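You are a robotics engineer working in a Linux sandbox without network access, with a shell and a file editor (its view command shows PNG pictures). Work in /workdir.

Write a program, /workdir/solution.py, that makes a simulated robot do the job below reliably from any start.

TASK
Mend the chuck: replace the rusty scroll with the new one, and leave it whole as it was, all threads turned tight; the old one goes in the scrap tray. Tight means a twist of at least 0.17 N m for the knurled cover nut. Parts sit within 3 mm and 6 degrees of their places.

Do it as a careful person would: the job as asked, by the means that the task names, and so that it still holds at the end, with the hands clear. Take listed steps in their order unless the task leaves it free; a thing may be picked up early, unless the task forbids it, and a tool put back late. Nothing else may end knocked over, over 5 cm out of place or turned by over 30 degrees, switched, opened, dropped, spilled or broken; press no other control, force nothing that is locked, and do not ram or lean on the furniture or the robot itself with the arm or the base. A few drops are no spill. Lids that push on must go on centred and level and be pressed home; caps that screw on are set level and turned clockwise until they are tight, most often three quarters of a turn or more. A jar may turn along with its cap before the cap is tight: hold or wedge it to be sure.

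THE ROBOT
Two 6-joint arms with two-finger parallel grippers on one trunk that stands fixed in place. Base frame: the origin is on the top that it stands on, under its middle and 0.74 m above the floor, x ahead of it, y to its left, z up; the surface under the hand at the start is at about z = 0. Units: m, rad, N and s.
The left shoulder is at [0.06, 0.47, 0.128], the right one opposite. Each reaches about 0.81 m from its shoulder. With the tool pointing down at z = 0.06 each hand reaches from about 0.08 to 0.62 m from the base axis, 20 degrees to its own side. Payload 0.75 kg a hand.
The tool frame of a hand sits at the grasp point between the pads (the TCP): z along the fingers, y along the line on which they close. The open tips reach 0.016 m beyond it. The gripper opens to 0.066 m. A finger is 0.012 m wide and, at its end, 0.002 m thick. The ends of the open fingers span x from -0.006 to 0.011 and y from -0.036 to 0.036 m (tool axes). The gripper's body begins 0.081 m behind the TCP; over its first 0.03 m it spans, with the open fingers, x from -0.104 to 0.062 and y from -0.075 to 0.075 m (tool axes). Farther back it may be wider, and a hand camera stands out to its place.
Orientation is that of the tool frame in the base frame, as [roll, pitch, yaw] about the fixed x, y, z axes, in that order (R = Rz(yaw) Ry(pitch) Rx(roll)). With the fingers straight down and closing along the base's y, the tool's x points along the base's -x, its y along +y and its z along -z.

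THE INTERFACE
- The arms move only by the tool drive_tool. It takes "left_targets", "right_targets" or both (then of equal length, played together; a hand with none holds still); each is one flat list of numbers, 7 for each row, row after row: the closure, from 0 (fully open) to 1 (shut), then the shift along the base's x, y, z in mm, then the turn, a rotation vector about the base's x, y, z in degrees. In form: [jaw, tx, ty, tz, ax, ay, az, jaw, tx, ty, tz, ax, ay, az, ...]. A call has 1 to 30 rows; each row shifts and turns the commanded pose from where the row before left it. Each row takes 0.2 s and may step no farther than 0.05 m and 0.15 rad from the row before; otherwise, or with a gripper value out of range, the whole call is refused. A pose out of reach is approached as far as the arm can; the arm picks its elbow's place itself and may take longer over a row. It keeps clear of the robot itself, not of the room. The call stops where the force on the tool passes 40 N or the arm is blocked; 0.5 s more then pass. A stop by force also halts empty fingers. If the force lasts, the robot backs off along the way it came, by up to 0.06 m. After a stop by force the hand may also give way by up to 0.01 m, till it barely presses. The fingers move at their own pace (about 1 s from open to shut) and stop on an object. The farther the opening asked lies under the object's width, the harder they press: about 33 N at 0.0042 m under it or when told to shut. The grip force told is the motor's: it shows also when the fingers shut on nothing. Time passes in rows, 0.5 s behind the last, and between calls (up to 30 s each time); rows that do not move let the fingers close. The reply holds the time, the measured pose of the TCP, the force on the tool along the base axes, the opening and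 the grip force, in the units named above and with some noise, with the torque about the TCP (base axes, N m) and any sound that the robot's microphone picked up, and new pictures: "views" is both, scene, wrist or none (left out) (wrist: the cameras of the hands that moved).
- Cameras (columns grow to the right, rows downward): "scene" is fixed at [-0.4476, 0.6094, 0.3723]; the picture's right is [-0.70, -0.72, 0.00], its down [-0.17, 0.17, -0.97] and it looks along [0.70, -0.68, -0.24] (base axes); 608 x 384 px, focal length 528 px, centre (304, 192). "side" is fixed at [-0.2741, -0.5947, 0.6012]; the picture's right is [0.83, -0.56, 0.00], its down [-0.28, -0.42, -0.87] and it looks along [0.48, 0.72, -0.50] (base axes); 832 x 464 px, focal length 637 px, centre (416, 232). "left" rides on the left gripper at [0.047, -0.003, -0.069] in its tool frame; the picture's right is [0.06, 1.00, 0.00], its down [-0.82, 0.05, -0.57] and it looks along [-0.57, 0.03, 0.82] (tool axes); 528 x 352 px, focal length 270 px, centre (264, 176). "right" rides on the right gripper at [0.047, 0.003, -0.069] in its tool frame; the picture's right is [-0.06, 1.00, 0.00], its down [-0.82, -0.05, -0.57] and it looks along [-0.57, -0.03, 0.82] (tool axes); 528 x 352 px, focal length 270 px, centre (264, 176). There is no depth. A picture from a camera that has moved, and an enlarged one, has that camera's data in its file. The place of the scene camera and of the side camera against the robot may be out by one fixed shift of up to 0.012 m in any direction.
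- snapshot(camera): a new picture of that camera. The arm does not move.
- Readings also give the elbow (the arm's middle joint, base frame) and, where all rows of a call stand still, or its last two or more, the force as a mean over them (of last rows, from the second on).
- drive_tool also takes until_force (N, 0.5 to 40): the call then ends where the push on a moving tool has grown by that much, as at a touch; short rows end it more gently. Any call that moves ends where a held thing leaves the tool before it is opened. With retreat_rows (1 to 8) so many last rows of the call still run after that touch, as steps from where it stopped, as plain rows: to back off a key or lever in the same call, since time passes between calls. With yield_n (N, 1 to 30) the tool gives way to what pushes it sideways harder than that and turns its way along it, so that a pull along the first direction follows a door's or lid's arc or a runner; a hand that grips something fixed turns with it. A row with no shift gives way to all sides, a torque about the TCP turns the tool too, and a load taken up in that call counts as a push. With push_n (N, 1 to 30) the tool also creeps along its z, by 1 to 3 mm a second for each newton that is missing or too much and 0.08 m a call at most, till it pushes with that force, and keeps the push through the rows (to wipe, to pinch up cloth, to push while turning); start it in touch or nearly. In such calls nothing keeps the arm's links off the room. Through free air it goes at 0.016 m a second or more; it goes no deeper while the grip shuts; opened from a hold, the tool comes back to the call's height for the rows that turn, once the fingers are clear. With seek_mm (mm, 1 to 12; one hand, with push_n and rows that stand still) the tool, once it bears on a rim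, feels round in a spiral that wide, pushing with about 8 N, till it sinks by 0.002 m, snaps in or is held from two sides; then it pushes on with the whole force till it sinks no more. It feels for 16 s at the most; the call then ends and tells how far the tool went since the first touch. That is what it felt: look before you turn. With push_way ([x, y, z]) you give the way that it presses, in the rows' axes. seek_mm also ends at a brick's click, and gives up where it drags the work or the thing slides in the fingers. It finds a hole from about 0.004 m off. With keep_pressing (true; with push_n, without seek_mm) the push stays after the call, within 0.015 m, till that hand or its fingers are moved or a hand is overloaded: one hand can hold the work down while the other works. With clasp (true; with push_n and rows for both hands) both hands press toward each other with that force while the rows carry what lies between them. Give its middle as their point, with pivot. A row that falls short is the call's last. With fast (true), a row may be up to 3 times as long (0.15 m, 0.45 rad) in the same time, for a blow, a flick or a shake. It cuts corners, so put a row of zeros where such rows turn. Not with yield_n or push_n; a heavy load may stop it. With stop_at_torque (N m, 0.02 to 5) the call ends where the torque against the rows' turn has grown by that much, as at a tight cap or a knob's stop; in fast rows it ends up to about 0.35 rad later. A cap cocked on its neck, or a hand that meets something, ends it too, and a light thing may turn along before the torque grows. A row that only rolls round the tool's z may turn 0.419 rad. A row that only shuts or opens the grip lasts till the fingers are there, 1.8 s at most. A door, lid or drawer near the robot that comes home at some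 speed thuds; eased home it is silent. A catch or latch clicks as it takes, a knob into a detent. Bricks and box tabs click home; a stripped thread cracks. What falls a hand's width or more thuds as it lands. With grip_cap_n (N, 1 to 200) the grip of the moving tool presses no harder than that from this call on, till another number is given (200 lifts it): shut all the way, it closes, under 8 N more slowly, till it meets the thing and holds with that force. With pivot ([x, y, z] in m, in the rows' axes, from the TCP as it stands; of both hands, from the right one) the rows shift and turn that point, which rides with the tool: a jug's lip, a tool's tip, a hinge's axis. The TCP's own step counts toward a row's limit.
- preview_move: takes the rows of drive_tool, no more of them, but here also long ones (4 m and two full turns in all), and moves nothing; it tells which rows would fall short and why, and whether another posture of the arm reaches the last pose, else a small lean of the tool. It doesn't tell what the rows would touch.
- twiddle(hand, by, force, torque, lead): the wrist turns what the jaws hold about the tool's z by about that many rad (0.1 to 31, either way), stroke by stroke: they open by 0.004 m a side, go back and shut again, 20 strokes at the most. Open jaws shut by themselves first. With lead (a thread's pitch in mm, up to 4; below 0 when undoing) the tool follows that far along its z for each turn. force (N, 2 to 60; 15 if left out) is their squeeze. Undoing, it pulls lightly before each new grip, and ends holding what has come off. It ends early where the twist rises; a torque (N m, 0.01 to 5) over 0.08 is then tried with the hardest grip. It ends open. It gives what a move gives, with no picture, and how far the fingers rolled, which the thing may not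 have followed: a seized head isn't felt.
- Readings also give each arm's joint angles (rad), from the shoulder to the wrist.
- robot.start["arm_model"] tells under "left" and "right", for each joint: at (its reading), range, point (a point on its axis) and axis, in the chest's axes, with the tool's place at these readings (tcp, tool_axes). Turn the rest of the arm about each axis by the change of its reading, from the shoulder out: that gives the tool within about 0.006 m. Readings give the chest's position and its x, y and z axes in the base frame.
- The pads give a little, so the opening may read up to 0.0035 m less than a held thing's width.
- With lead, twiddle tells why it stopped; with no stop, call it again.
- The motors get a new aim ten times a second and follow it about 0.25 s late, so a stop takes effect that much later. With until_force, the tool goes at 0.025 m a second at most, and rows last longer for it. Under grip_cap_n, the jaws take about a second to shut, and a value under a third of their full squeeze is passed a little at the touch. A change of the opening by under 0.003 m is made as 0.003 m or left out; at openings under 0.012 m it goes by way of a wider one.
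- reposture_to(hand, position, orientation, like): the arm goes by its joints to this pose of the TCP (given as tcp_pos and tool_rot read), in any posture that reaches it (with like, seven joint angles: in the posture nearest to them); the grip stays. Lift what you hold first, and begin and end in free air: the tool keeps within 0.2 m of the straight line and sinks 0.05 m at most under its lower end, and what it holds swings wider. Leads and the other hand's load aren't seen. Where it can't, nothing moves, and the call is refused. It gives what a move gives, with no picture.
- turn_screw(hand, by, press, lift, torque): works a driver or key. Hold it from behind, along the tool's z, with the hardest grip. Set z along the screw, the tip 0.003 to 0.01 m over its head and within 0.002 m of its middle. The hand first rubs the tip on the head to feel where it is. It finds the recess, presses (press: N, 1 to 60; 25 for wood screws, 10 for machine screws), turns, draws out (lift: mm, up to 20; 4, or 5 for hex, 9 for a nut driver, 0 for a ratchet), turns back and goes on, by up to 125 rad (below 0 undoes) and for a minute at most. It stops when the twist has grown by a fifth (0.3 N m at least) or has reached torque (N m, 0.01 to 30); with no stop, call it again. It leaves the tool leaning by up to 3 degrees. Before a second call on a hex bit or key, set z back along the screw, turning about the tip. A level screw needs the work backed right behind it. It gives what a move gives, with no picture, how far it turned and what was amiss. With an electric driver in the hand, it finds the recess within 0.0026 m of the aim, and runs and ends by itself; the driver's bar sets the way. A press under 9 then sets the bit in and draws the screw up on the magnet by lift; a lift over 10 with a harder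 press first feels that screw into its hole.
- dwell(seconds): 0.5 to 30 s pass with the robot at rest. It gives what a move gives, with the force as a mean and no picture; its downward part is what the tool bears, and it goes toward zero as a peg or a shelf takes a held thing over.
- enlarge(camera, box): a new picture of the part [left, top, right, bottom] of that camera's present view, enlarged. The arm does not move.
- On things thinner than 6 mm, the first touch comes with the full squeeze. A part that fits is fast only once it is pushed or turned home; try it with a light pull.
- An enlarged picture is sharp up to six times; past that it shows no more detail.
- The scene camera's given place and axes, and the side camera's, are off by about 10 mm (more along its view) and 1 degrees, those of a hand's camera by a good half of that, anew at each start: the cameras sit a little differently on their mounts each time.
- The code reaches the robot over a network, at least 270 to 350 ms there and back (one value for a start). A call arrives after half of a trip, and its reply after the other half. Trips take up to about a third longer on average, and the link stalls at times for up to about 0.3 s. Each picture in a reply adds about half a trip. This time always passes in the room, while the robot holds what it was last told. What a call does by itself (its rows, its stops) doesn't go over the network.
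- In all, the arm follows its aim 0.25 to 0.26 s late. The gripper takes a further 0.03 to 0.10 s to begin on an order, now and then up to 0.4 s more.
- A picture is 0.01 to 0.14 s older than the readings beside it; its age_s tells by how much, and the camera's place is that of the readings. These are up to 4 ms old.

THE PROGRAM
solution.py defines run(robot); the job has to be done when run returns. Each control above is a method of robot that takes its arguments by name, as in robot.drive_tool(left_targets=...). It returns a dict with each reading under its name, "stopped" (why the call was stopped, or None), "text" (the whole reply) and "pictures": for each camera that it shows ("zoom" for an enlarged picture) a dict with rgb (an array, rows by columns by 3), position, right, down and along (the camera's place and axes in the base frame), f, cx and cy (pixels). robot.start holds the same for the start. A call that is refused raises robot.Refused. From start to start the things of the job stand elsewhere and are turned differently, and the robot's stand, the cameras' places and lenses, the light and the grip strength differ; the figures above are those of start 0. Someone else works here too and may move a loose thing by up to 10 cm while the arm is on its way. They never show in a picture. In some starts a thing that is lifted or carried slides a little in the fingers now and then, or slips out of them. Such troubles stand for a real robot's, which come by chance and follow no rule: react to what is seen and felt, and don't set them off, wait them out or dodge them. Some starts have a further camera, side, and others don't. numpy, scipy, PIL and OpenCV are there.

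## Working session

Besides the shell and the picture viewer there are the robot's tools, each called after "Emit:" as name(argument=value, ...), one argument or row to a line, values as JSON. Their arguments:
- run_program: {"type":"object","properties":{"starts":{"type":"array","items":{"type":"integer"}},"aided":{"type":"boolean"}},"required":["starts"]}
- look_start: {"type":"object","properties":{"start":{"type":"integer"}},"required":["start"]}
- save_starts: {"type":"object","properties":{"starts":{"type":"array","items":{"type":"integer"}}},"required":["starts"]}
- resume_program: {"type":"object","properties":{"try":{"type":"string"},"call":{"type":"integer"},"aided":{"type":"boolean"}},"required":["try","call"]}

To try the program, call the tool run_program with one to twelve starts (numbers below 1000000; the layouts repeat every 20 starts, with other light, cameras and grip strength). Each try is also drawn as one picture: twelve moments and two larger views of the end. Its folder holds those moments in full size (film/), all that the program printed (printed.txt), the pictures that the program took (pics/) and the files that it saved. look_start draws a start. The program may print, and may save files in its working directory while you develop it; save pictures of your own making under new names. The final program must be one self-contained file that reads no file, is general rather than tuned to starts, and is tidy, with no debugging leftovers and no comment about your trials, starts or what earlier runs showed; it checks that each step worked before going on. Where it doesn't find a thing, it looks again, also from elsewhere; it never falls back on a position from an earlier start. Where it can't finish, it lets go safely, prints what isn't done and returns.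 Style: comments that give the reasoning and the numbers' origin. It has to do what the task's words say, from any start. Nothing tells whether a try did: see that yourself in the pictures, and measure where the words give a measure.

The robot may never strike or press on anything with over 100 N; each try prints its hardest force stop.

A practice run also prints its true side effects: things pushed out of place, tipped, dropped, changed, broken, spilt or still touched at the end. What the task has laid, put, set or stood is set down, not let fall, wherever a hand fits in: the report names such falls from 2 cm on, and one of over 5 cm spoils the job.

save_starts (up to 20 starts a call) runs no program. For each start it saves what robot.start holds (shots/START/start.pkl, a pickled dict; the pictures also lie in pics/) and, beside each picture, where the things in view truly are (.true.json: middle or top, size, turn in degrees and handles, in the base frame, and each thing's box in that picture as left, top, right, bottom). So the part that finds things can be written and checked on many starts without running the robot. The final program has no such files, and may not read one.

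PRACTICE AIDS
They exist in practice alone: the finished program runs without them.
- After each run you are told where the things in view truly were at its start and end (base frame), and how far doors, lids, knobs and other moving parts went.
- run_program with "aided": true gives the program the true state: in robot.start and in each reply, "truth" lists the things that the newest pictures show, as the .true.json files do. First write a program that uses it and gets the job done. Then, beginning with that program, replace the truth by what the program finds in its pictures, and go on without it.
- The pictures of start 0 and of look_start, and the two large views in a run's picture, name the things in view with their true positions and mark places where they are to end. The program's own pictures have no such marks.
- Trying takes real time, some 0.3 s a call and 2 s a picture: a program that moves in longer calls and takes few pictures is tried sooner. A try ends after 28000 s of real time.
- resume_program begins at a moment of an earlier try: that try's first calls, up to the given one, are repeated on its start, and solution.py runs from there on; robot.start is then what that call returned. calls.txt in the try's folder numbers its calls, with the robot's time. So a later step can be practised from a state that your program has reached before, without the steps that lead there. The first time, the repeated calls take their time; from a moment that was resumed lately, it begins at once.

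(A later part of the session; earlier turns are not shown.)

```bash
cd /workdir && sed -n 1,420p src/f_job.py
```

```text
# --------------------------------------------------------------------------------------------------------- The job

HIGH = 0.3          # at this height the fingertips pass over everything on the table
TALL = 0.18         # a way that needs more than this crosses something taller than the chuck
NEAREST = 0.19      # nearer to its shoulder than this, a hand would meet its own arm
MOST_LEAN = 0.63    # leant further, the camera or the gripper's body would come down on the table
STROKE = 5.6        # of the last joint's full turn, this much is used on a nut

# Places (x, y, yaw in degrees) from which the right camera covers its half of the table. They overlap, so that what
# the fingers hide in one view shows in another, and they differ in posture, as the calibration needs.
LOOKOUTS = [(0.17, -0.2, 90), (0.14, -0.25, 0), (0.22, -0.33, -40), (0.3, -0.42, 110), (0.22, -0.25, 190),
            (0.32, -0.56, 20)]
FINGER_VIEWS = (OPEN, 0.04, 0.02)


class Job:
    def __init__(self, robot):
        self.right, self.left = Hand(robot, 'right'), Hand(robot, 'left')
        self.table = Table()
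        self.chuck = None       # its pose
        self.tray = None        # its pose, give or take a quarter turn
        self.barred = []        # grasps on the way to which a hand met something
        # The seats are given in the chuck's frame here, and moved once the chuck has been found.
        ordinals = ('first', 'second', 'third')
        self.nuts = [Part(f'{nth} nut', NUT, 'grey', upright(s + UP * LID)) for nth, s in zip(ordinals, STUDS)]
        self.cover = Part('cover', COVER, 'green', upright(UP * 0.088))
        self.pinions = [Part(f'{nth} pinion', PINION, 'black', upright(0.056 * level(a) + UP * 0.077, a + np.pi))
                        for nth, a in zip(ordinals, SLOT_ANGLES)]
        self.old = Part('rusty scroll', SCROLL, 'rust', upright(UP * 0.0555))
        self.new = Part('new scroll', SCROLL, 'steel', upright(UP * 0.0555))
        self.parts = [*self.nuts, self.cover, *self.pinions, self.old, self.new]

    def steps(self):
        """The whole job, in its order, as (description, action)."""
        def each(verb, parts, deliver):
            return [(f'{verb} the {p.name}', functools.partial(self.carry, self.right, p, deliver)) for p in parts]
        return [('find the chuck and the new scroll', self.survey),
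                ('find the scrap tray', self.survey_left),
                *each('take off', [*self.nuts, self.cover, *self.pinions], self.park),
                ('put the rusty scroll in the scrap tray', self.scrap),
                *each('fit', [self.new, *self.pinions, self.cover], self.insert),
                *each('screw on and tighten', self.nuts, self.screw_on)]

    # Keeping clear. The arms know nothing of the room, so every low move is laid over a height map.

    def heights(self, without=None):
        """The height map. The robot's own are the mast at the origin, which leans back, and the arms' feet."""
        things = [((0, 0), 0.055, 0.11), (self.right.shoulder, 0.09, 0.2), (self.left.shoulder, 0.09, 0.2)]
        things += [((-0.39 * (z - 0.11), 0), 0.025, z + 0.02) for z in np.arange(0.11, 0.5, 0.04)]
        things += [(self.chuck[:3, 3], 0.118, 0.004), (self.chuck[:3, 3], 0.066, RIM)]      # its site and body
        things += [(stud, 0.004, STUD_TOP) for stud in apply(self.chuck, STUDS)]
        if self.tray is not None:
            things.append((self.tray[:3, 3], 0.108, 0.032))
        things += [disc for p in self.parts if p.pose is not None and p is not without for disc in p.discs()]
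        plate = (abs(apply(inv(self.chuck), self.table.cells)[..., :2]) < PLATE).all(2)
        return np.maximum(self.table.heights(things), plate * 0.011)        # as high as its bolts' heads

    def way(self, hand, target):
        """Poses that lead to the target, or as low over it as is clear. The way is kept low, as a part may slip out:
        it rises only where something stands, and draws in toward the shoulder to get round what is tall."""
        studs = self.table.disc(self.chuck[:3, 3], 0.066) * STUD_TOP        # too thin to be met one by one
        heights = ndimage.maximum_filter(np.maximum(self.heights(hand.load), studs), 7)     # 12 mm to spare
        points = hand_points(hand.width)
        if hand.load:
            points = np.vstack([points, apply(hand.held, hand.load.kind.hull)])

        def clear(T):       # 16 mm to spare below, as a moving arm sags by up to 10 mm
            return T[2, 3] + max(0, self.table.intrusion(heights, T, points).max() + 0.016)
        corners = [hand.tool] + [hand.tool_at(q) for q in hand.path_to([target], 0.015)]
        if hand.load and hand.load.kind is PINION:
            corners = self.round_chuck(corners, hand.held)
        low = min(hand.tool[2, 3], target[2, 3])
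        for T in corners[1:-1]:
            reach, outward = norm(T[:2, 3] - hand.shoulder[:2]), level(hand.outward(T[:3, 3]))
            for r in np.arange(max(reach, NEAREST), NEAREST - 0.005, -0.01):
                T[:3, 3] = hand.shoulder + r * outward + UP * low
                if clear(T) < max(TALL, low + 0.001):
                    break
        poses = corners[:1]
        for A, B in zip(corners, corners[1:]):
            n = math.ceil(norm(gap(A, B)[:2]) / 0.02 + 1e-6)
            poses += [nudged(A, gap(A, B) * k / n) for k in range(1, n + 1)]
        # Rise once and sink once, and always rise before moving on.
        need = np.array([clear(T) for T in poses])
        need[1:-1] = ndimage.maximum_filter1d(need, 3)[1:-1]
        need = np.minimum(np.maximum.accumulate(need), np.maximum.accumulate(need[::-1])[::-1])
        way = []
        for i, T in enumerate(poses):
            for z in (need[i], need[i:i + 2].max()):
                pose = shifted(T, UP * (z - T[2, 3]))
                if not way or norm(gap(way[-1], pose)) > 0.001:
                    way.append(pose)
        return way

    def round_chuck(self, poses, held):
        """Bend a way that crosses the open chuck round its front: no finger gets at a pinion that falls inside."""
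        c = self.chuck[:3, 3]
        places = np.array([(T @ held)[:3, 3] for T in poses]) * [1, 1, 0]
        if norm(places - c, axis=1).min() > 0.05:       # the cavity's radius is 0.048
            return poses
        ends = [math.atan2(*(p - c)[1::-1]) for p in places[[0, -1]]]
        corners = np.array([places[0], *(c + 0.08 * level(a) for a in np.linspace(*ends, 12)), places[-1]])
        along = np.r_[0, np.cumsum(norm(np.diff(corners, axis=0), axis=1))]
        bent = np.transpose([np.interp(np.linspace(0, along[-1], len(poses)), along, x) for x in corners.T])
        return [shifted(T, by) for T, by in zip(poses, bent - places)]

    def travel(self, hand, target):
        """Go the way to the target, leaning where it is too high to reach. After a stop, try once more, higher."""
        way = []
        for T in self.way(hand, target):
            leant = hand.within_reach(T) if T[2, 3] > 0.12 else None
            way.append(T if leant is None else leant)
        for _ in range(2):
            stopped = hand.move(*way, rest=1)
            if norm(gap(hand.tool, way[-1])[:3]) < 0.02:
                return
            way = way[int(np.argmin([norm(gap(hand.tool, T)) for T in way])):]
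            if stopped:
                hand.rise(0.03)
                way = [shifted(T, UP * 0.03) for T in way[:-1]] + way[-1:]
        raise GiveUp(f'the {hand.side} arm is held up on its way')

    @staticmethod
    def go_high(hand, x, y, yaw):
        """Go straight up and then to a place above everything; False if that is out of reach."""
        T = hand.within_reach(downward([x, y, HIGH], yaw))
        if T is None:
            return False
        first = hand.within_reach(shifted(hand.tool, UP * max(0, HIGH - 0.01 - hand.tool[2, 3])))
        hand.move(*([] if first is None else [first]), T, step=0.03, rest=2)
        return True

    def withdraw(self, hand):
        """Take the hand up in front of its own shoulder, out of the other's way."""
        x, y, _ = hand.shoulder
        self.go_high(hand, x + 0.2, y * 0.8, 0)

    # Finding the chuck and the tray

    def survey(self):
        """Find the chuck, calibrate the right arm by it, map the table and find the new scroll."""
        hand = self.right
        self.withdraw(self.left)
        shots = [self.sight(hand) for x, y, yaw in LOOKOUTS if self.go_high(hand, x, y, math.radians(yaw))]
        if self.chuck is None:
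            raise GiveUp('the chuck is not in sight')
        # The first sighting was rough, and the arm's foot has taken up its error. Hand that back to the chuck.
        self.chuck[:2, 3] -= hand.errors[12:14]
        hand.errors[12:14] = 0
        views = [(0, 0.22, 0), (70, 0.21, 0), (150, 0.21, 0), (90, 0.19, -12), (110, 0.17, 0)]
        shots += self.sight_closely(hand, views)
        for part in self.parts:
            part.seat = self.chuck @ part.seat
            part.pose = None if part is self.new else part.seat
        for shot in shots:
            shot.T = hand.tool_at(shot.q) @ hand.mount
            self.table.note(shot)
        if not any(self.follow_up(hand, self.new, shot) for shot in shots):
            self.find(hand, self.new)

    def survey_left(self):
        """Calibrate the left arm by the chuck while that is still closed, and find the tray."""
        hand, c = self.left, self.chuck[:3, 3]
        self.withdraw(self.right)
        for width in FINGER_VIEWS:
            hand.sight_fingers(width)
        yaw = hand.outward(c)
        self.go_high(hand, *(c - 0.18 * level(yaw))[:2], yaw)
        self.sight(hand)
        yaw = math.degrees(yaw)
        self.sight_closely(hand, [(yaw, 0.22, 0), (yaw + 70, 0.21, 0), (yaw - 60, 0.2, 0), (yaw, 0.17, 0)])
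        self.find_tray()
        self.withdraw(hand)

    def sight(self, hand):
        """Calibrate from where the hand stands, by its fingers if they are still wanted and by the closed chuck."""
        if len(hand.finger_sightings) < len(FINGER_VIEWS):
            hand.sight_fingers(FINGER_VIEWS[len(hand.finger_sightings)])
        shot = hand.look()
        self.sight_chuck(hand, shot, closed_chuck)
        return shot

    def sight_closely(self, hand, views):
        """Sight the chuck in postures like those of the work, given as yaw, height and lean (angles in degrees)."""
        c, shots = self.chuck[:3, 3], []
        for yaw, z, lean in views:
            yaw = math.radians(yaw)
            T = hand.within_reach(downward(c - 0.03 * level(yaw) + UP * z, yaw, math.radians(lean)), c + UP * LID)
            if T is not None:
                hand.move(shifted(T, UP * max(0, hand.tool[2, 3] - T[2, 3]) / 2), T, step=0.03, rest=2)
                shots.append(self.sight(hand))
        if len(hand.sightings) < 3 or not hand.finger_sightings:
            raise GiveUp(f'the {hand.side} camera does not make out the chuck and the fingers')
        return shots

    def sight_chuck(self, hand, shot, shape):
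        """Look for the chuck in the shot and, if it is there, calibrate the arm by it. Till the arm is known it is
        sought at every green spot; the leaflet's drawings of it fail the fit, or do not stand on the table."""
        if len(hand.sightings) > 1:
            priors = [self.chuck]
        else:
            yaws = np.radians(np.arange(0, 360, 15)) if self.chuck is None else [heading(self.chuck)]
            priors = [upright(p, yaw) for p in self.table.blobs(shot, 'green', LID, *COVER.blob)[:4] for yaw in yaws]
        if not priors:
            return
        spread = np.array([0.02] * 3 + [0.08] * 3)      # an uncalibrated camera is some 5 degrees off
        rough = max((Fit(shot, shape, T, spread, COARSE) for T in priors), key=lambda f: f.hits)
        fit = best_fit(shot, shape, rough.T, spread / 2, COARSE)
        if fit.score >= 0.7 and fit.points >= 150 and tilt(fit.T) < 0.25 and abs(fit.T[2, 3]) < 0.06:
            if self.chuck is None:
                self.chuck = upright(fit.T[:3, 3] * [1, 1, 0], heading(fit.T))
            hand.add_sighting(shot, fit, self.chuck)

    def find_tray(self):
        """Look for the red tray, 0.15 m square, over the left half of the table. It counts once it has been
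        seen from right above; the camera looks back under the hand, so the TCP stands 0.06 m short of it."""
        hand, c = self.left, self.chuck[:3, 3]
        places = [] if self.tray is None else [(*self.tray[:2, 3], hand.outward(c))]
        places += [(c[0], c[1] + 0.3, -np.pi / 2), (c[0], c[1] + 0.2, 0), (0.3, 0.3, np.pi / 2), (0.3, 0.45, 0)]
        for x, y, yaw in places:
            for _ in range(2):
                if not self.go_high(hand, *(np.array([x, y, 0]) - 0.06 * level(yaw))[:2], yaw):
                    break
                shot = hand.look()
                self.table.note(shot)
                found = self.table.blobs(shot, 'red', 0.024, 0.07, 0.085)
                if not found:
                    break
                if norm(found[0][:2] - (x, y)) < 0.04:
                    # Taken as complex numbers, the points of a square have fourth powers that tell its turn.
                    red = self.table.flatten(shot, 'red', 0.024)[0] & self.table.disc(found[0], 0.115)
                    points = (self.table.cells[red] - found[0]) @ [1, 1j, 0]
                    self.tray = upright(found[0], np.angle(-(points ** 4).sum()) / 4)
                    return
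                x, y = found[0][:2]
        raise GiveUp('the scrap tray is not in sight')

    # Finding and measuring the parts. A loose part is never taken on trust: it may have rolled or been moved.

    def find(self, hand, part):
        """Measure where the part is: at its last known place, else near it, else anywhere on the hand's half."""
        views = []
        if part.pose is not None:
            if self.inspect(hand, part, part.pose):
                return
            p, yaw = part.pose[:3, 3], heading(hand.tool) + np.pi
            views = [(*(p - 0.08 * level(yaw + a))[:2], yaw + a) for a in (0, 2.1, -2.1)]
        mirror = 1 if hand is self.right else -1
        for x, y, yaw in views + [(x, y * mirror, math.radians(yaw) * mirror) for x, y, yaw in LOOKOUTS]:
            hand.set_jaws(OPEN)
            if self.go_high(hand, x, y, yaw):
                shot = hand.look()
                self.table.note(shot)
                if self.follow_up(hand, part, shot):
                    return
        if part.kind is not PINION or norm(part.pose[:3, 3] - part.seat[:3, 3]) > 0.06:
            raise GiveUp(f'the {part.name} is not in sight')
        part.pose = part.seat       # dark on dark, it may have dropped into its slot unseen; the grip will tell

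    def follow_up(self, hand, part, shot):
        """Take a close look at everything in the shot that may be the part."""
        guesses = self.candidates(part, shot)
        if part.kind in (SCROLL, COVER) and part.pose is not None and part.over_seat:
            guesses = itertools.chain(guesses, self.perched(part, shot, part.pose))
        return any(self.inspect(hand, part, guess) for guess in guesses)

    def candidates(self, part, shot):
        """The poses of the spots, on the table or on the chuck, that have the part's colour and outline
        and are not some other known thing; the likeliest first."""
        k, heights, found = part.kind, self.heights(part), []
        others = [p for p in self.parts if p is not part and p.pose is not None]
        tip = 0.02 if k in (NUT, PINION) else 0.12      # the wide parts may lie aslant on something
        for floor in (0, LID):
            for p in self.table.blobs(shot, part.colour, floor + 0.012, *k.blob):
                p = p + UP * floor
                on_chuck = norm(p[:2] - self.chuck[:2, 3]) < 0.065
                taken = any(norm(other.pose[:3, 3] - p) < 0.6 * other.kind.radius + 0.007
                            for other in others if floor == 0 or other.kind is k)
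                if taken or on_chuck != (floor > 0) or heights[self.table.index(p)] > floor + 2 * k.radius + 0.01:
                    continue
                fit = part.likeliest(shot, part.ways_to_lie(p), [0.006] * 3 + [tip, tip, 0.2], MEDIUM)
                found.append((part.likeness(shot, fit), part.standing(part.foot(fit.T, floor), fit.T[:3, :3])))
        return [T for likeness, T in sorted(found, key=lambda item: -item[0]) if likeness > 0.7]

    @staticmethod
    def perched(part, shot, guess):
        """The pose of a part that has come to lie higher or lower than guessed, maybe aslant, if there is one."""
        poses = [shifted(guess, UP * z) for z in np.arange(-0.042, 0.05, 0.007) if guess[2, 3] + z > -0.002]
        fit = part.likeliest(shot, poses, [0.008, 0.008, 0.005, 0.12, 0.12, 0.15], COARSE)
        if part.likeness(shot, fit) > 0.62:
            yield fit.T

    def inspect(self, hand, part, guess):
        """Hover over the guessed pose and fit the part's outline, till it is seen from right over its grasp, where
        what is left of the arm's error cancels. On success the part's pose is set."""
        before = part.pose
        for _ in range(5):
            part.pose = guess
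            T = None if guess is None else self.grasp(hand, part)
            if T is None:
                break
            hand.set_jaws(part.opening(T))
            try:
                self.travel(hand, shifted(T, UP * 0.045))
            except GiveUp:      # it may yet be seen elsewhere
                break
            shot = hand.look()
            self.table.note(shot)
            spread = np.r_[0.005, 0.005, 0.003, [0.06 if tilt(guess) > 0.08 else 0.015] * 2, 0.1]
            fit = best_fit(shot, part.outline(guess), guess, spread, COARSE, tries=8, enough=0.8)
            if (part.kind is NUT or part is self.old) and not part.at_seat:
                fit = self.way_up(part, shot, fit, spread)
            if part.likeness(shot, fit) < (0.5 if part.over_seat else 0.6):     # the chuck hides some edges
                guess = next(itertools.chain(self.candidates(part, shot), self.perched(part, shot, guess)), None)
            elif norm(gap(guess, fit.T)[:3]) > 0.008:
                guess = fit.T
            else:
                part.pose = fit.T
                return True
        part.pose = before
        return False

    @staticmethod
    def way_up(part, shot, fit, spread):
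        """The fit for the way in which a loose part lies. Unless the guessed one leaves no doubt, all are tried.
        Upside down a nut shows the same two circles as upright and more, so that reading is given a start."""
        fits = [fit]
        if fit.rough_score < 0.93:
            floor = apply(part.pose, NUT.hull)[:, 2].min() if part.kind is NUT else 0
            fits.append(part.likeliest(shot, part.ways_to_lie(part.foot(fit.T, floor)), spread, COARSE))
        fit = max(fits, key=lambda f: part.likeness(shot, f))
        if part.kind is not NUT:
            return fit
        T = fit.T @ rigid(turn([0, np.pi, 0]), 2 * DISC)
        flipped = best_fit(shot, part.outline(T), T, spread, COARSE, tries=3)
        return max(fit, flipped, key=lambda f: part.likeness(shot, f) + 0.12 * (tilt(f.T) > 2.8))

    @staticmethod
    def measure_held(hand):
        """Fit the part in the fingers. The pads fix it along y and about x; it may slide down, and a pinion may
        tip about its tail. The known pose is given a start over those."""
        k, outline = hand.load.kind, hand.load.outline(hand.tool @ hand.held)
        if (k is NUT and abs(hand.skew) > 0.3) or (k is PINION and hand.held[0, 0] > -0.5):
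            return      # held this way, the fingers hide it
        shot = hand.look(MIDDLE if k in (NUT, PINION) else None)
        shot.T = hand.mount
        spread = np.array([0.002, 0.0004, 0.003, 0.01, 0.008 if k is PINION else 0.04, 0.08 if k is COVER else 0.005])
        fits = [Fit(shot, outline, shifted(hand.held, UP * slide), spread, COARSE) for slide in np.arange(4) * 0.004]
        fit = max(fits, key=lambda f: f.score + 0.1 * (f is fits[0]))
        if k is PINION and fit.score < 0.5:
            spread[4] = 0.08
            tipped = [nudged(hand.held, np.array([0, 0, 0.017, 0, 1, 0]) * a) for a in np.arange(-0.6, 0.7, 0.15)]
            fits = [fit] + [Fit(shot, outline, T, spread, COARSE) for T in tipped]
            fit = max(fits, key=lambda f: f.score + 0.2 * (f is fits[0]))
        if fit.score > 0.45:
            hand.held = fit.T

    @staticmethod
    def seated(hand, part):
        """Check from above, at two heights if need be, that the part which was let go lies in its seat, a little
        better than the task's 3 mm; if not, it is to be found anew. Only a pinion has room to be that far off, along
        its shaft and inward, so that bound leaves twice the fit's error of 0.6 mm to spare."""
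        spread = np.array([0.003, 0.003, 0.001 if part.kind is PINION else 0.002, 0.01, 0.01, 0.03])
        seat = part.nearest_seat(part.pose)
        for _ in range(2):
            fit = best_fit(hand.look(), part.kind.outline, seat, spread, MEDIUM, tries=4, enough=0.85)
            miss = gap(seat, fit.T)
            inward = miss[:3] @ seat[:3, 0] * (part.kind is PINION)
            if fit.score > 0.35 and norm(miss[:2]) < 0.0025 and miss[2] < 0.0028 and inward < 0.0018:
                part.pose = part.seat
                return True
            hand.rise(0.012)
        part.pose = seat
        return False

    # Picking up

    def carry(self, hand, part, deliver):
        """Pick the part up and deliver it. Where it slips out, find it and begin again; where it is held
        awkwardly or three times does not go home, put it down for a new grip."""
        misses = 0
        for _ in range(14):
            try:
                if hand.load is None and not self.pick(hand, part):
                    self.let_go(hand, part)
                    part.pose = part.pose.copy()        # no longer taken as built in
                elif misses == 3 or (hand.awkward and deliver != self.park):
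                    misses = 0
                    self.park(hand, part)
                elif deliver(hand, part):
                    return
                else:
                    misses += 1
            except Slipped:
                print(f'The {part.name} slipped out of the fingers; looking for it.')
                part.pose, part.has_fallen = self.fallen(part, hand.tool @ hand.held), True
                self.let_go(hand, part)
                if part is self.old:        # it is heavy enough to shove the tray
                    self.find_tray()
        raise GiveUp(f'the {part.name} would not go to its place')

    def fallen(self, part, T):
        """Where a part that fell from the pose T is likely to lie."""
        if norm(T[:2, 3] - part.seat[:2, 3]) < 0.01:
            return part.seat if part.kind is PINION else shifted(part.nearest_seat(T), UP * part.kind.landing)
        floor = min(self.heights(part)[self.table.index(T[:3, 3])], T[2, 3])
        return part.lying(np.r_[T[:2, 3], floor if floor > 0.02 else 0], heading(T))

    def grasps(self, hand, part):
        """The ways to take the part, the best first: with the wrist's roll near its middle and no lean."""
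        k, pose = part.kind, part.pose
        outward = hand.outward(pose[:3, 3])
        around = np.radians(sorted(range(-160, 161, 20), key=abs))
        if k is SCROLL and part.toppled(pose):
            # Its hub is out of reach, so one finger goes into the bore and the other outside the edge.
            face = pose @ rigid(turn([0, np.pi, 0]), -UP * 0.002)
            poses = [face @ downward([0, 0, 0], outward - heading(face) + a) for a in around]
            return [shifted(T, wall * T[:3, 1] - k.pad * T[:3, 0]) for T in poses for wall in (0.0335, -0.0335)]
```

```bash
cd /workdir && sed -n 420,820p src/f_job.py
```

```text
            return [shifted(T, wall * T[:3, 1] - k.pad * T[:3, 0]) for T in poses for wall in (0.0335, -0.0335)]
        if part.toppled(pose):
            # Grip it across its disc, leaning toward its face. Put down with the opposite lean, it comes upright
            # or nearer to it. The tips stay 5 mm over the table.
            faces = outward + around if tilt(pose) > 2.8 else [math.atan2(pose[1, 2], pose[0, 2])]
            middle = apply(pose, DISC)
            pads = middle + UP * max(0, 0.009 - middle[2])
            poses = [downward(pads, yaw + back * np.pi, lean if back else -lean)
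                     for lean in (MOST_LEAN, MOST_LEAN / 2, 0) for yaw in faces for back in (1, 0)]
            return [shifted(T, -0.012 * T[:3, 2] - 0.003 * T[:3, 0]) for T in poses]
        if k is PINION:
            yaws = [0, 0.1, -0.1, 0.2, -0.2, np.pi / 2, -np.pi / 2, np.pi]
        elif k is COVER:        # toward a stud's hole, so that the camera sees how the cover is turned
            to_seat = heading(part.seat) - hand.outward(part.seat[:3, 3])
            yaws = sorted(STUD_ANGLES, key=lambda a: abs(wrap(to_seat + a)))
        else:
            yaws = outward - heading(pose) + around
        leans = (0, 0.25, -0.25, 0.5, -0.5) if k in (NUT, PINION) else (0,)
        return [pose @ part.grasp(yaw, lean) for lean in leans for yaw in yaws]

    def grasp(self, hand, part):
        """The first grasp that is within reach, also from 0.06 m above, and clear of the neighbours; else the one
        that is least hampered; else None."""
        heights = ndimage.maximum_filter(self.heights(part), 3)
        choices = []
        for T in self.grasps(hand, part):
            above = hand.within_reach(shifted(T, UP * 0.06), most=0.35)
            T = hand.within_reach(T if above is None else rigid(above[:3, :3], T[:3, 3]), most=0.35)
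            if T is None:
                continue
            cost = (self.table.intrusion(heights, T, hand_points(part.opening(T))) - 0.002).clip(0).sum()
            cost += 0.03 * sum(norm(gap(T, B) * np.repeat([30, 1], 3)) < 0.5 for B in self.barred)
            if cost == 0 or part.at_seat:
                return T
            choices.append((cost, T))
        return min(choices, key=lambda choice: choice[0])[1] if choices else None

    def pick(self, hand, part):
        """Grip the part and lift it; False if that fails."""
        if not part.built_in:
            self.find(hand, part)
        T = self.grasp(hand, part)
        if T is None:
            raise GiveUp(f'the {part.name} is out of reach')
        if part.built_in or norm(gap(hand.tool, T)[3:]) > 0.3:
            hand.set_jaws(part.opening(T))
            self.travel(hand, shifted(T, UP * 0.04))
        if part.built_in and hand is self.left:         # this arm has had fewer sightings
            self.sight_chuck(hand, hand.look(), open_chuck)
        if part.kind is NUT and part.at_seat:
            self.unscrew(part)
        elif hand.descend(T):
            hand.set_jaws(0)
        elif hand.tool[2, 3] > T[2, 3] + 0.002:
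            self.barred.append(T)
        if not hand.holds(part):
            return False
        # The pads centre the part, unless they hold just its wall, and they square a pinion's shaft.
        held = inv(hand.tool) @ part.pose
        if abs(held[1, 3]) < 0.02:
            held[1, 3] = 0
        if part.kind is PINION and abs(held[1, 0]) < 0.7:
            shaft = held[:3, 0] * [1, 0, 1] / norm(held[::2, 0])
            across = np.array([0, np.sign(held[1, 1]), 0])
            held[:3, :3] = np.c_[shaft, across, np.cross(shaft, across)]
        hand.load, hand.held = part, held
        if part.pose[2, 3] < 0.02:
            self.table.bare |= self.table.disc(part.pose[:3, 3], part.kind.radius + 0.008)
        return self.lift(hand)

    def lift(self, hand):
        """Draw the part straight up, in steps that feel for a jam, till it is free; False if it is stuck."""
        part, T = hand.load, hand.tool
        height = 0.022 + part.kind.clear * part.at_seat
        for z in [*np.arange(0.004, height - 0.003, 0.007), height]:
            if hand.move(shifted(T, UP * z)) or hand.force[2] < STUCK:
                hand.touch(T, 0.004)
                return False
        self.measure_held(hand)
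        return True

    # Putting down

    @staticmethod
    def let_go(hand, part):
        hand.set_jaws(max(part.opening(hand.tool), min(OPEN, hand.width + 0.008)))
        hand.rise(0.035)

    def release(self, hand):
        """Let go of a part that has been put down: first just a little, so that it settles between the fingers."""
        part = hand.load
        hand.relax()
        part.pose = hand.tool @ hand.held
        hand.set_jaws(hand.width + 0.005)
        hand.drive([STILL] * 4)
        self.let_go(hand, part)

    def set_down(self, hand, rest):
        """Lower the part to this pose till it bears, and let go; False if it met something over 6 mm too early."""
        self.travel(hand, shifted(rest @ inv(hand.held), UP * 0.025))
        self.measure_held(hand)
        T = rest @ inv(hand.held)
        if hand.descend(shifted(T, UP * 0.008)):
            hand.touch(T, 0.009)
            if hand.tool[2, 3] < T[2, 3] + 0.006:
                self.release(hand)
                return True
        hand.rise(0.03)
        return False

    @staticmethod
    def resting(hand, p, yaw):
        """The pose in which to put the load down at p: as it should lie, or as near to that as the hand can lean."""
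        lean = np.clip(-hand.skew - hand.load.kind.pitch, -MOST_LEAN, MOST_LEAN)
        return hand.load.standing(p, (downward(p, yaw, lean) @ hand.held)[:3, :3])

    def free_spot(self, hand, part):
        """The nearest pose on bare table with a low way to it and room for the hand, also to take the part again."""
        k, table, now = part.kind, self.table, hand.tool
        heights = self.heights(part)
        bare = ndimage.binary_closing(table.bare, iterations=2) & (heights < 0.02)
        bare &= ~table.disc(self.chuck[:3, 3], 0.11)
        for other in self.parts:
            if other is not part and other.pose is not None:
                bare &= ~table.disc(other.pose[:3, 3], other.kind.radius)
        room = ndimage.distance_transform_edt(bare) * table.CELL
        arm = table.cells - hand.shoulder
        reach, inward = norm(arm, axis=2), -np.sign(hand.shoulder[1]) * arm[..., 1]
        heights = ndimage.maximum_filter(heights, 7)
        points = hand_points(k.opening)
        points = points[points[:, 2] < -0.02]       # the tips have their room from the margin

        def rests(p):
            for roll in sorted(np.arange(-2.5, 2.6, 0.5), key=lambda roll: abs(roll - hand.q[5])):
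                yield self.resting(hand, p, hand.outward(p) - roll)

        def fits(rest):
            put = rest @ inv(hand.held)
            take = rest @ part.grasp(0) if k is PINION else downward(rest[:3, 3] + k.grip, heading(put) + np.pi)
            return all(table.intrusion(heights, T, points).max() < -0.005 and hand.reaches(T) for T in (put, take))

        # First ask for an open finger's room all round and an easy posture; on a crowded table, for less.
        wishes = ((0.028, 0.21, 0.03, TALL), (0.024, NEAREST, -0.03, TALL), (0.016, 0.17, -0.03, 0.25))
        for margin, nearest, rear, highest in wishes:
            good = (room > k.radius + margin) & (reach > nearest) & (reach < 0.45)
            good &= (table.cells[..., 0] > rear) & (arm[..., 0] > -inward)
            spots = table.cells[::2, ::2][good[::2, ::2]]
            for p in spots[np.argsort(norm(spots - now[:3, 3], axis=1))]:
                rest = next(filter(fits, rests(p)), None) if good[table.index(p)] else None
                if rest is None:
                    continue
                way = self.way(hand, shifted(rest @ inv(hand.held), UP * 0.025))
                if all(T[2, 3] < highest for T in way if norm(T[:2, 3] - now[:2, 3]) > 0.1):
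                    return rest
                good &= ~table.disc(p, 0.025)
        raise GiveUp(f'there is no room to put the {part.name} down')

    def park(self, hand, part):
        rest = self.free_spot(hand, part)
        if not self.set_down(hand, rest):
            self.table.bare &= ~self.table.disc(rest[:3, 3], part.kind.radius + 0.02)
            return False
        part.pose = part.lying(part.pose[:3, 3] * [1, 1, 0], heading(part.pose))
        return True

    def scrap(self):
        self.withdraw(self.right)
        self.find_tray()
        place = self.tray
        self.carry(self.left, self.old, self.put_in_tray)
        if self.old.has_fallen:
            self.return_tray(self.left, place)
        self.withdraw(self.left)

    def put_in_tray(self, hand, part):
        """Set the part down on the tray's floor. If it meets a wall, or no red shows all round it afterwards
        (in shadow that looks like rust), the tray has been moved: look for it again."""
        floor = self.tray[:3, 3] + UP * 0.004
        if self.set_down(hand, self.resting(hand, floor, hand.outward(floor))):
            shot, p = hand.look(), part.pose[:3, 3]
            (red, seen), (dull_red, _) = (self.table.flatten(shot, colour, 0.01) for colour in ('red', 'rust'))
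            around = seen & self.table.disc(p, 0.064) & ~self.table.disc(p, 0.054)
            if (red | dull_red)[around].sum() > 0.8 * around.sum():
                return True
        elif not self.park(hand, part):
            return False
        self.find_tray()
        return False

    def return_tray(self, hand, place):
        """Drag the tray back till it is well within the 5 cm and 30 degrees that the task allows. It is pinched
        by the top 12 mm of a wall, at first of the one that faces its place, so that it trails the hand."""
        for attempt in range(5):
            self.find_tray()
            p, angle = self.tray[:3, 3], wrap(4 * twist(self.tray, place)) / 4
            shift = place[:3, 3] - p
            if norm(shift) < 0.03 and abs(angle) < 0.3:
                return
            walls = sorted(heading(self.tray) + np.arange(4) * np.pi / 2, key=lambda a: -level(a) @ shift)
            wall = walls[attempt // 2]
            yaw = min(wall + np.pi / 2, wall - np.pi / 2, key=lambda a: abs(wrap(a - hand.outward(p))))
            T = downward(p + 0.073 * level(wall) + UP * 0.036, yaw)
            goal = downward(p + shift + 0.073 * level(wall + angle) + UP * 0.038, yaw + angle)
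            if hand.reaches(T) and hand.reaches(goal):
                hand.set_jaws(0.026)
                self.travel(hand, shifted(T, UP * 0.03))
                if hand.descend(T):
                    hand.set_jaws(0)
                    hand.move(goal, step=0.005, rest=2)
                    hand.relax()
                hand.set_jaws(0.02)
                hand.rise(0.035)
                hand.set_jaws(OPEN)
        print('Not done: the scrap tray was shoved off its place and could not be put back.')

    # Building in

    @staticmethod
    def home(hand):
        """The tool's pose that puts the load on its seat. A round part is turned to suit the wrist."""
        part = hand.load
        seat = part.seat
        if part.kind in (SCROLL, NUT):
            yaw = hand.outward(seat[:3, 3]) + (STROKE / 2 if part.kind is NUT else 0)
            seat = upright(seat[:3, 3], yaw - heading(hand.tool) - np.pi + heading(hand.tool @ hand.held))
        elif part.kind is COVER:
            ways = (spun(seat, a) for a in SLOT_ANGLES)
            seat = next((T for T in ways if hand.reaches(T @ inv(hand.held))), seat)
        return shifted(seat, UP * part.kind.landing) @ inv(hand.held)

    def enter(self, hand, part):
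        """Put the held part into its seat (a nut: on its thread) and keep hold; False if it stays high."""
        k = part.kind
        self.travel(hand, shifted(self.home(hand), UP * (k.clear + 0.02)))
        self.measure_held(hand)
        T = self.home(hand)
        inward = part.seat[:3, 0] * (k is PINION)
        above = shifted(T, UP * (k.clear + 0.004) + 0.002 * inward)
        if hand.descend(above):
            hand.settle(above, 0.0005)
            if k is PINION:
                # The head is wider than the slot. It goes down 2 mm clear of the wall and is then drawn out
                # against that, which fixes its place along the shaft. Should it catch on the rim, it tips in the
                # fingers with too little force to be felt, so it is measured anew.
                hand.touch(shifted(T, UP * 0.004 + 0.002 * inward))
                if hand.tool[2, 3] < T[2, 3] + 0.008:
                    hand.settle(shifted(T, UP * 0.002 - 0.0025 * inward), tries=2)
                    hand.touch(depth=0.012)
                self.measure_held(hand)
            else:
                hand.touch(T, 0.006)
                if hand.tool[2, 3] > T[2, 3] + (0.0007 if k is NUT else 0.002):
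                    # It bears on an edge, or has slid in the fingers: feel round for the way in and measure anew.
                    hand.drive([STILL] * 10, push_n=6 if k is NUT else 10, seek_mm=3 if k is NUT else 4)
                    hand.touch(depth=hand.tool[2, 3] - T[2, 3] + 0.006)
                    self.measure_held(hand)
            T = self.home(hand)
            miss = gap(T, hand.tool)
            if norm(miss[:2]) < 0.004 and miss[2] < (0.003 if k is PINION else 0.0022) and norm(miss[3:]) < 0.15:
                return True
        hand.move(shifted(T, UP * (k.clear + 0.012)), step=0.005)
        return False

    def insert(self, hand, part):
        if not self.enter(hand, part):
            return False
        self.release(hand)
        return self.seated(hand, part)

    # The nuts. The wrist turns them stroke by stroke. Between the strokes the fingers go up over the nut, as there is
    # no room to swing them past the cover's hub, and they come down on the stud's axis again.

    def regrip(self, nut, height, roll):
        """Let go of the nut, which stands so high over its seat, turn the wrist to this angle and grip it again."""
        hand = self.right

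        def pose(above):
            return downward(nut.seat[:3, 3] + UP * (height + NUT.grip[2] + above), heading(hand.tool) + np.pi)
        for _ in range(3):
            hand.set_jaws(NUT.opening)
            hand.move(pose(0.003), pose(0.026))
            hand.roll(roll - hand.q[5])
            if hand.descend(pose(0)):
                hand.set_jaws(0)
                if hand.holds(nut):
                    return True
        return False

    def stroke(self, nut, turned, angle, **options):
        """Grip the nut, which stands so many rad off its seat, and turn it; gives the new count and if it stopped."""
        hand = self.right
        if not self.regrip(nut, np.clip(turned * PITCH, 0, THREAD), -math.copysign(STROKE / 2, angle)):
            return turned, False
        before = hand.q[5]
        stopped = hand.roll(angle, **options)
        return turned - (hand.q[5] - before), stopped

    @staticmethod
    def holds_down(hand):
        """Pull lightly: a nut that is on its thread holds the hand down, a loose one comes along."""
        T = hand.tool
        for z in (0.004, 0.007, 0.01):
            hand.move(shifted(T, UP * z))
            if hand.force[2] < PULL:
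                break
        return hand.tool[2, 3] < T[2, 3] + 0.003

    def unscrew(self, nut):
        """Turn the nut till it is off its thread, and keep hold of it. A tight one is first broken loose slowly.
        From its seat the turns are counted; a nut that was found on its stud is tried after each stroke."""
        hand = self.right
        turned = np.clip(nut.pose[2, 3] - nut.seat[2, 3] - 0.003, 0, THREAD - 0.002) / PITCH
        tight = turned == 0
        for _ in range(16):
            if tight:
                turned, tight = self.stroke(nut, 0, -0.5, step=0.1)[0], False
            else:
                turned, tight = self.stroke(nut, turned, -STROKE, stop_at_torque=0.15)
            if not hand.holds(nut):
                return
            z = hand.tool[2, 3]
            counted_off = turned * PITCH > THREAD + 0.0001 and not tight
            if counted_off if nut.built_in else not self.holds_down(hand):
                nut.pose = shifted(nut.seat, UP * (THREAD + hand.tool[2, 3] - z))
                return
        raise GiveUp(f'the {nut.name} does not come off')

    def screw_on(self, hand, nut):
        """Start the nut with one stroke, make sure that it has taken the thread, run it down and tighten it."""
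        if not self.enter(hand, nut):
            return False
        before = hand.q[5]
        hand.roll(STROKE / 2 - before, stop_at_torque=0.12)
        if not self.holds_down(hand):
            return False
        hand.load, nut.pose = None, nut.seat.copy()
        drag = self.run_down(nut, THREAD / PITCH - (hand.q[5] - before))
        tight = drag is not None and self.tighten(nut, drag)
        self.let_go(hand, nut)
        return tight and self.seated(hand, nut)

    def run_down(self, nut, turned):
        """Turn the nut till it bears, slowly in the last stroke. Gives the torque that the wrist's own friction
        reads on a free nut, or None if the nut did not stop within half a turn of its seat."""
        hand, drags = self.right, []
        for _ in range(11):
            step = 0.38 if turned > STROKE + 1 else 0.13
            turned, stopped = self.stroke(nut, turned, STROKE, step=step, stop_at_torque=0.12)
            if not hand.holds(nut):
                break
            if not stopped:
                drags.append(hand.torque[2])
            elif turned < np.pi and drags:
                return np.median(drags)
        return None

    def tighten(self, nut, drag):
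        """Turn on in small steps till the pads slide on the knurl, which is at 0.2 to 0.35 N m. The second highest
        reading counts, against noise, and up to three new grips aim at half as much again as is asked."""
        hand, twists, reached = self.right, [], 0
        for _ in range(4):
            if reached > 1.5 * TIGHT or not self.regrip(nut, 0, 0):
                break
            for _ in range(9):
                hand.roll(0.05)
                twists.append(hand.torque[2] - drag)
            reached = sorted(twists)[-2]
        return reached > TIGHT

    def leave(self):
        """Put down whatever is still held, on a free spot or else straight down, and take both hands away."""
        for hand in (self.right, self.left):
            with contextlib.suppress(GiveUp, Slipped):
                if hand.load:
                    self.park(hand, hand.load)
            with contextlib.suppress(Slipped):
                if hand.load:
                    hand.touch(depth=hand.tool[2, 3])
            if hand.closure == 1:
                hand.set_jaws(min(OPEN, hand.width + 0.016))
            self.withdraw(hand)


def run(robot):
    job = Job(robot)
    steps = job.steps()
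    try:
        while steps:
            steps[0][1]()
            steps.pop(0)
        print('The chuck is whole again with the new scroll, and the rusty one is in the scrap tray.')
    except (GiveUp, robot.Refused) as reason:
        print(f'Stopped: {reason}. Not done:', '; '.join(description for description, _ in steps))
    with contextlib.suppress(robot.Refused):
        job.leave()
```

```bash
cd /workdir && cat src/dbg.py w/lib.py w/t_cast.py w/t_map.py w/x_flip.py w/ed.py mk.sh w/sum.sh
```

```text
import pickle,builtins,os,traceback,time
np.set_printoptions(precision=4,suppress=True,linewidth=220)
DATA=[]; CALLS=[]; rad=math.radians; STATE={'t':0,'truth':[],'depth':0}
def draw(v,shape,T,im=None,k=1,col=(0,255,0)):
    if im is None:
        im=cv2.resize(v.rgb[...,::-1],None,fx=k,fy=k,interpolation=cv2.INTER_CUBIC)
    P,n,off,ok=measure(v,shape,T,2.5)
    for u,g in zip(v.project(P),ok&(abs(off)<0.8)):
        cv2.circle(im,tuple(((u+.5)*k-.5).round().astype(int).tolist()),0 if k<2 else 1,col if g else (0,0,255),-1)
    return im
def load(d):
    pic=dict(d['pic'])
    if 'png' in pic: pic['rgb']=cv2.imdecode(pic['png'],1)
    v=Shot(pic,d['T']); v.hidden=np.unpackbits(d['hidden'])[:v.h*v.w].reshape(v.h,v.w)
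    v.q=d['q']; return v
def mm(x): return np.r_[np.array(x[:3])*1000,np.degrees(x[3:])].round(1)
def P3(T): return None if T is None else '[%.1f %.1f %.1f y%.0f t%.1f]'%(*T[:3,3]*1000,np.degrees(heading(T)),np.degrees(tilt(T)))
class Counted:
    def __init__(s,robot,n=0): s.r=robot; s.n=n; s.start=robot.start; s.Refused=robot.Refused
    def __getattr__(s,name):
        f=getattr(s.r,name)
        def g(**kw):
            s.n+=1; r=f(**kw); CALLS.append((name,kw,{k:v for k,v in r.items() if k not in('pictures','text','truth')}))
            STATE['t']=r.get('t',STATE['t']); STATE['n']=s.n
            if r.get('pictures'): STATE['truth']=r.get('truth',[])
            if r.get('heard'): log('HEARD',r['heard'])
            st=r.get('stopped')
            if st and not any(w in st for w in ('sank','grown','touch','torque','as much as was asked')): log('STOP',st[:110])
            return r
        return g
class _P(pickle.Pickler):
    def persistent_id(s,o):
        if isinstance(o,Counted): return 'robot'
        if isinstance(o,Kind): return 'cls:'+[k for k,v in globals().items() if v is o and k.isupper()][0]
        if isinstance(o,type) and globals().get(o.__name__) is o and o.__module__==Counted.__module__: return 'cls:'+o.__name__
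        if isinstance(o,dict) and 'pictures' in o and o.get('pictures'): return 'none'
def restore(robot,path):
    n,i,job=restore0(robot,path)
    if job.tray is not None and job.tray.shape==(3,): job.tray=upright(job.tray)
    for p in job.parts: p.has_fallen=getattr(p,'has_fallen',False)
    return n,i,job
def restore0(robot,path):
    class U(pickle.Unpickler):
        def persistent_load(s,k): return robot if k=='robot' else {} if k=='none' else globals()[k[4:]]
    return U(open('/workdir/runs/'+path,'rb')).load()
_log=None
def log(*a):
    if _log: builtins.print('%5.0f #%d'%(STATE['t'],STATE.get('n',0)),' '*STATE['depth'],*a,file=_log,flush=True)
def print(*a): log(*a); builtins.print(*a)
def truth_of(name,T):
    if name.split()[-1] in ('nut','pinion'): name=name.split()[-1]
    t=[t for t in STATE['truth'] if name in t['name'] and 'centre' in t]
    if not t or T is None: return ''
    t=min(t,key=lambda t:norm(np.array(t['centre'])-T[:3,3])); return 'true %s y%.0f t%.0f'%((np.array(t['centre'])*1000).round().astype(int),t['yaw'],t['tilt'])
def hook(cls,name,after):
    f=getattr(cls,name)
    def g(*a,**k):
        STATE['depth']+=1
        try: r=f(*a,**k)
        finally: STATE['depth']-=1
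        m=after(r,*a,**k)
        if m: log(name,m)
        return r
    setattr(cls,name,staticmethod(g) if isinstance(cls.__dict__[name],staticmethod) else g)
FITS=[]
def _looked(v,h,box=None):
    DATA.append(dict(tag=traceback.extract_stack()[-3].name,t=STATE['t'],side=h.side,pic=dict(png=cv2.imencode('.png',v.rgb)[1],f=v.f,cx=v.centre[0]+.5,cy=v.centre[1]+.5),T=v.T,hidden=np.packbits(v.hidden),q=v.q,tool=h.tool,width=h.width,truth=STATE['truth'],mount=h.mount,held=h.held,load=h.load and h.load.name)); FITS.clear()
def _fitted(r,f,*a,**k): FITS.append(f); del FITS[:-40]
def _best(): 
    if not FITS: return 'nofit'
    f=max(FITS,key=lambda f:f.score); return 'pic%d s%.2f/%d'%(len(DATA)-1,f.score,f.points)
def _pose(part,T):
    if T is not None and DATA: DATA[-1].update(part=part.name,fit=T)
    return P3(T)+' '+truth_of(part.name,T) if T is not None else ''
def install():
    hook(Hand,'look',_looked); hook(Fit,'__init__',_fitted)
    hook(Hand,'sight_fingers',lambda r,h,w:'%s n%d %s'%(h.side,len(h.finger_sightings),_best()))
    hook(Hand,'add_sighting',lambda r,h,v,f,C:'%s pic%d s%.2f/%d was %s'%(h.side,len(DATA)-1,f.score,f.points,mm(gap(C,f.T))))
    hook(Job,'sight_chuck',lambda r,j,h,v,*a:None if h.sightings and h.sightings[-1][0] is v.q else 'FAIL '+_best())
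    hook(Job,'inspect',lambda r,j,h,p,g:'%s %s %s %s d%s'%(p.name,'ok' if r else 'FAIL',_best(),_pose(p,p.pose if r else g),mm(gap(g,p.pose))[:3] if r else ''))
    hook(Job,'measure_held',lambda r,h:'%s rel %s %.1f %s'%(_best(),(h.held[:3,3]*1000).round(1),np.degrees(math.asin(h.held[0,2])),_pose(h.load,h.tool@h.held)))
    hook(Job,'find_tray',lambda r,j:'%s %s'%(P3(j.tray),truth_of('scrap tray',j.tray)))
    hook(Job,'free_spot',lambda r,j,h,p:P3(r))
    hook(Job,'lift',lambda r,j,h:None if r else 'STUCK')
    hook(Job,'set_down',lambda r,j,h,T:None if r else 'FAIL')
    hook(Job,'enter',lambda r,j,h,p:'ok' if r else 'FAIL')
    hook(Job,'stroke',lambda r,j,n,t,a,**k:'%.1f->%.2f %s Tz %.2f e%s F%s'%(a,r[0],'STOP' if r[1] else '',j.right.torque[2],((j.right.tool[:3,3]-n.seat[:3,3])*1000).round(1),j.right.force.round()) if r[1] or abs(a)<1 or VERBOSE else None)
    hook(Hand,'touch',lambda r,h,T=None,depth=0:'e%s F%s'%('' if T is None else mm(gap(T,h.tool))[:3],h.force))
    hook(Job,'tighten',lambda r,j,n,drag:'drag %.2f Tz %s'%(drag,[c[2]['right_torque'][2] for c in CALLS[-11:-2]])+('' if r else ' FAIL'))
    hook(Job,'seated',lambda r,h,p:'%s %s %s d%s %s'%(p.name,'ok' if r else 'FAIL',_best(),(gap(p.seat,max(FITS,key=lambda f:f.score).T)[:3]@p.seat[:3,:3]*1000).round(1),truth_of(p.name,p.seat)))
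    hook(Job,'pick',lambda r,j,h,p:None if r else 'FAIL w%.4f g%.0f'%(h.width,h.grip))
    hook(Job,'screw_on',lambda r,j,*a:None if r else 'FAIL')
    f0=Job.holds_down
    def hd(h):
        T=h.tool; r=f0(h); log('holds_down','ok' if r else 'FAIL',mm(gap(T,h.tool))[:3],h.force); return r
    Job.holds_down=staticmethod(hd)
    f1=Job.release
    def rel(j,h):
        T=h.tool; st=h.strain.copy(); n=len(CALLS); f1(j,h); P=[np.array(c[2][h.side+'_tcp_pos']) for c in CALLS[n-4:n+4] if c[0]=='drive_tool'][-5:]
        log('release strain',(st*1000).round(),'relax',((P[1]-P[0])*1000).round(1),'open',((P[4]-P[1])*1000).round(1))
    Job.release=rel
    hook(Job,'regrip',lambda r,j,*a:None if r else 'FAIL')
    hook(Job,'run_down',lambda r,j,*a:None if r is not None else 'FAIL')
    hook(Job,'put_in_tray',lambda r,j,*a:None if r else 'FAIL')
    hook(Hand,'descend',lambda r,h,T:None if r else 'FAIL e%s F%s'%(mm(gap(T,h.tool)),h.force))
VERBOSE=False; RESUME=None; LAST=99
def finish(job):
    pickle.dump((DATA,dict(calls=CALLS,bare=job.table.bare,heights=job.heights())),open('data.pkl','wb'))
def run(robot):
    global _log
    _log=open('log.txt','w'); install(); robot=Counted(robot); first=0; t0=time.time()
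    if RESUME: robot.n,first,job=restore(robot,RESUME)
    else: job=Job(robot)
    try:
        for i,(name,step) in enumerate(job.steps()):
            if i<first or i>LAST: continue
            _P(open(f'cp_{i}.pkl','wb')).dump((robot.n,i,job)); log('==',i,name,'cp call',robot.n)
            step()
            if i<2: h=(job.right,job.left)[i]; log('errors',np.degrees(h.errors[:6]).round(1),mm(h.errors[6:12]),(h.errors[12:]*1000).round(1),P3(job.chuck))
        job.leave(); print('DONE %.0fs real, %.0f cpu'%(time.time()-t0,time.process_time()))
    except GiveUp as e: print('GIVEUP in',i,name,':',e); job.leave()
    except Exception: print('CRASH in',i,name,traceback.format_exc()[-700:])
    finish(job)
import sys,glob; sys.path.insert(0,'/workdir/w')
from mont import mont
for f in sorted(glob.glob('/workdir/src/[a-f]_*.py'))+['/workdir/src/dbg.py']: exec(compile(open(f).read(),f,'exec'))
def data(run): return pickle.load(open(f'/workdir/runs/{run}/data.pkl','rb'))
KINDS={'nut':NUT,'cover':COVER,'pinion':PINION,'new scroll':SCROLL,'rusty scroll':SCROLL}
print=builtins.print
exec(open('/workdir/w/lib.py').read())
import json
seen={}
for r in sorted(glob.glob('/workdir/runs/0[34]*_start*')):
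    run=os.path.basename(r); s=int(run.split('start')[1])
    if s in seen or not os.path.exists(r+'/data.pkl') or not os.path.exists(r+'/cp_0.pkl'): continue
    try: D,x=data(run); n,i,job=restore(None,run+'/cp_2.pkl')
    except Exception as e: continue
    c=job.chuck[:3,3]; pts=np.array([c+rr*level(a) for rr in (0.122,0.13,0.138) for a in np.linspace(0,6.28,120)]); pts=pts[pts[:,0]>0.07]
    o={}
    for side in('right','left'):
        W=[]; 
        for d in [d for d in D if d['side']==side and d['tag']=='sight'][:11]:
            v=load(d); uv=v.project(pts); ok=v.sees(uv)&((pts-v.eye)@v.T[:3,2]>0.05)
            if ok.sum()<60: continue
            L=np.log(v.sample(v.img,uv[ok][None])[0]+10); W.append([np.median(L[:,0]-L[:,1]),np.median(L[:,1]-L[:,2]),np.median(L.mean(1))])
        o[side]=np.array(W)
    seen[s]=(run,o)
pickle.dump(seen,open('/workdir/w/cast.pkl','wb'))
A=np.array([np.r_[s,k=='left',np.median(W,0),np.median(abs(W-np.median(W,0)),0)] for s,(run,o) in seen.items() for k,W in o.items() if len(W)])
print(len(A),'mean',A[:,2:5].mean(0),'sd',A[:,2:5].std(0),'mad within',A[:,5:].mean(0),'corr',np.corrcoef(A[:,2],A[:,3])[0,1])
for j in (2,3,4):
    B=A[np.argsort(A[:,j])]; print(j,[(int(b[0]),int(b[1]),round(b[2],2),round(b[3],2),round(b[4],2)) for b in np.vstack([B[:4],B[-4:]]).tolist()])
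exec(open('/workdir/w/lib.py').read())
ims=[]
for run in sys.argv[1:]:
    D,x=data(run); b=x['bare']; h=x['heights']
    im=np.dstack([np.clip(h/0.27,0,1)*255,b*160,np.clip(h/0.05,0,1)*120]).astype(np.uint8)[:, :280][::-1,::-1]
    ims.append(cv2.resize(im,None,fx=1.58,fy=1.58,interpolation=cv2.INTER_NEAREST))
top=np.hstack(ims); rows=[top]
for run in sys.argv[1:3]:
    D,x=data(run); r=[]
    for i in (1,2,3):
        v=load(D[i]); im=v.rgb[...,::-1].copy(); im[v.colours['wood']]=(im[v.colours['wood']]*0.6+np.array([0,100,0])).astype(np.uint8); r.append(cv2.resize(im,(top.shape[1]//3,220),interpolation=cv2.INTER_AREA))
    r=np.hstack(r); rows.append(np.pad(r,((0,0),(0,top.shape[1]-r.shape[1]),(0,0))))
cv2.imwrite('/workdir/w/show.png',np.vstack(rows))
# practice only: drop the rusty scroll over the chuck's edge, and later shove the tray
import random
LAST=9
INJ={'job':None,'done':False}
_init=Job.__init__
def init(self,robot): _init(self,robot); INJ['job']=self; random.seed(int(self.right.q.sum()*1e6)+int(robot.start['pictures']['right']['rgb'].sum()))
Job.__init__=init
_drive=Hand.drive
def drive(self,steps,**o):
    job=INJ['job']; part=self.load
    if part is job.old and not INJ['done']:
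        T=self.tool; r0=random.uniform(0.035,0.075)
        for k,s in enumerate(steps):
            T=nudged(T,s); d=norm((T@self.held)[:2,3]-job.chuck[:2,3])
            if d>r0:
                INJ['done']=True; log('INJECT at r%.0f'%(d*1000))
                j=max(0,1-(self.width+0.008)/0.066)
                a=[[1.0 if i<k else j,*(s[:3]*1000),*np.degrees(s[3:])] for i,s in enumerate(steps[:k+4])]
                self.take(self.robot.drive_tool(**{self.side+'_targets':[float(x) for r in a for x in r]}))
                self.take(self.robot.drive_tool(**{self.side+'_targets':[j,0,0,0,0,0,0]*2}))
                return _drive(self,[np.zeros(6)]*2)
    return _drive(self,steps,**o)
Hand.drive=drive
_ret=Job.return_tray
def ret(self,hand,place):
    log('RETURN to',P3(place)); _ret(self,hand,place)
    a=random.uniform(0.2,1.3); fake=upright(place[:3,3]+random.uniform(0.06,0.12)*level(a),heading(place)+random.uniform(-0.7,0.7))
    log('SHOVE to',P3(fake)); _ret(self,hand,fake); log('RETURN to',P3(place)); _ret(self,hand,place)
Job.return_tray=ret
def sub(f,a,b,n=1):
    f='/workdir/src/'+f
    s=open(f).read(); assert s.count(a)>=1,(f,a); open(f,'w').write(s.replace(a,b,n))
def between(f,a,b,new):
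    """replace from the start of a up to (not including) b"""
    f='/workdir/src/'+f
    s=open(f).read(); i=s.index(a); j=s.index(b,i+1) if b else len(s); open(f,'w').write(s[:i]+new+s[j:])
#!/bin/bash
# usage: mk.sh ["python line" ...]   (debug build)
cd /workdir; cat src/[a-f]_*.py src/dbg.py > solution.py; for l in "$@"; do if [ -f "$l" ]; then cat "$l"; else echo "$l"; fi >> solution.py; done; python3 -m py_compile solution.py
#!/bin/bash
# usage: sum.sh 029
for d in /workdir/runs/$1_*; do echo "--- $(basename $d)"; grep -E 'INJECT|FAIL|STOP stop|STUCK|HEARD|slipped|GIVEUP|CRASH|DONE|The ' $d/log.txt | grep -v 'sight_chuck FAIL' | cut -c1-${2:-150}; done
```

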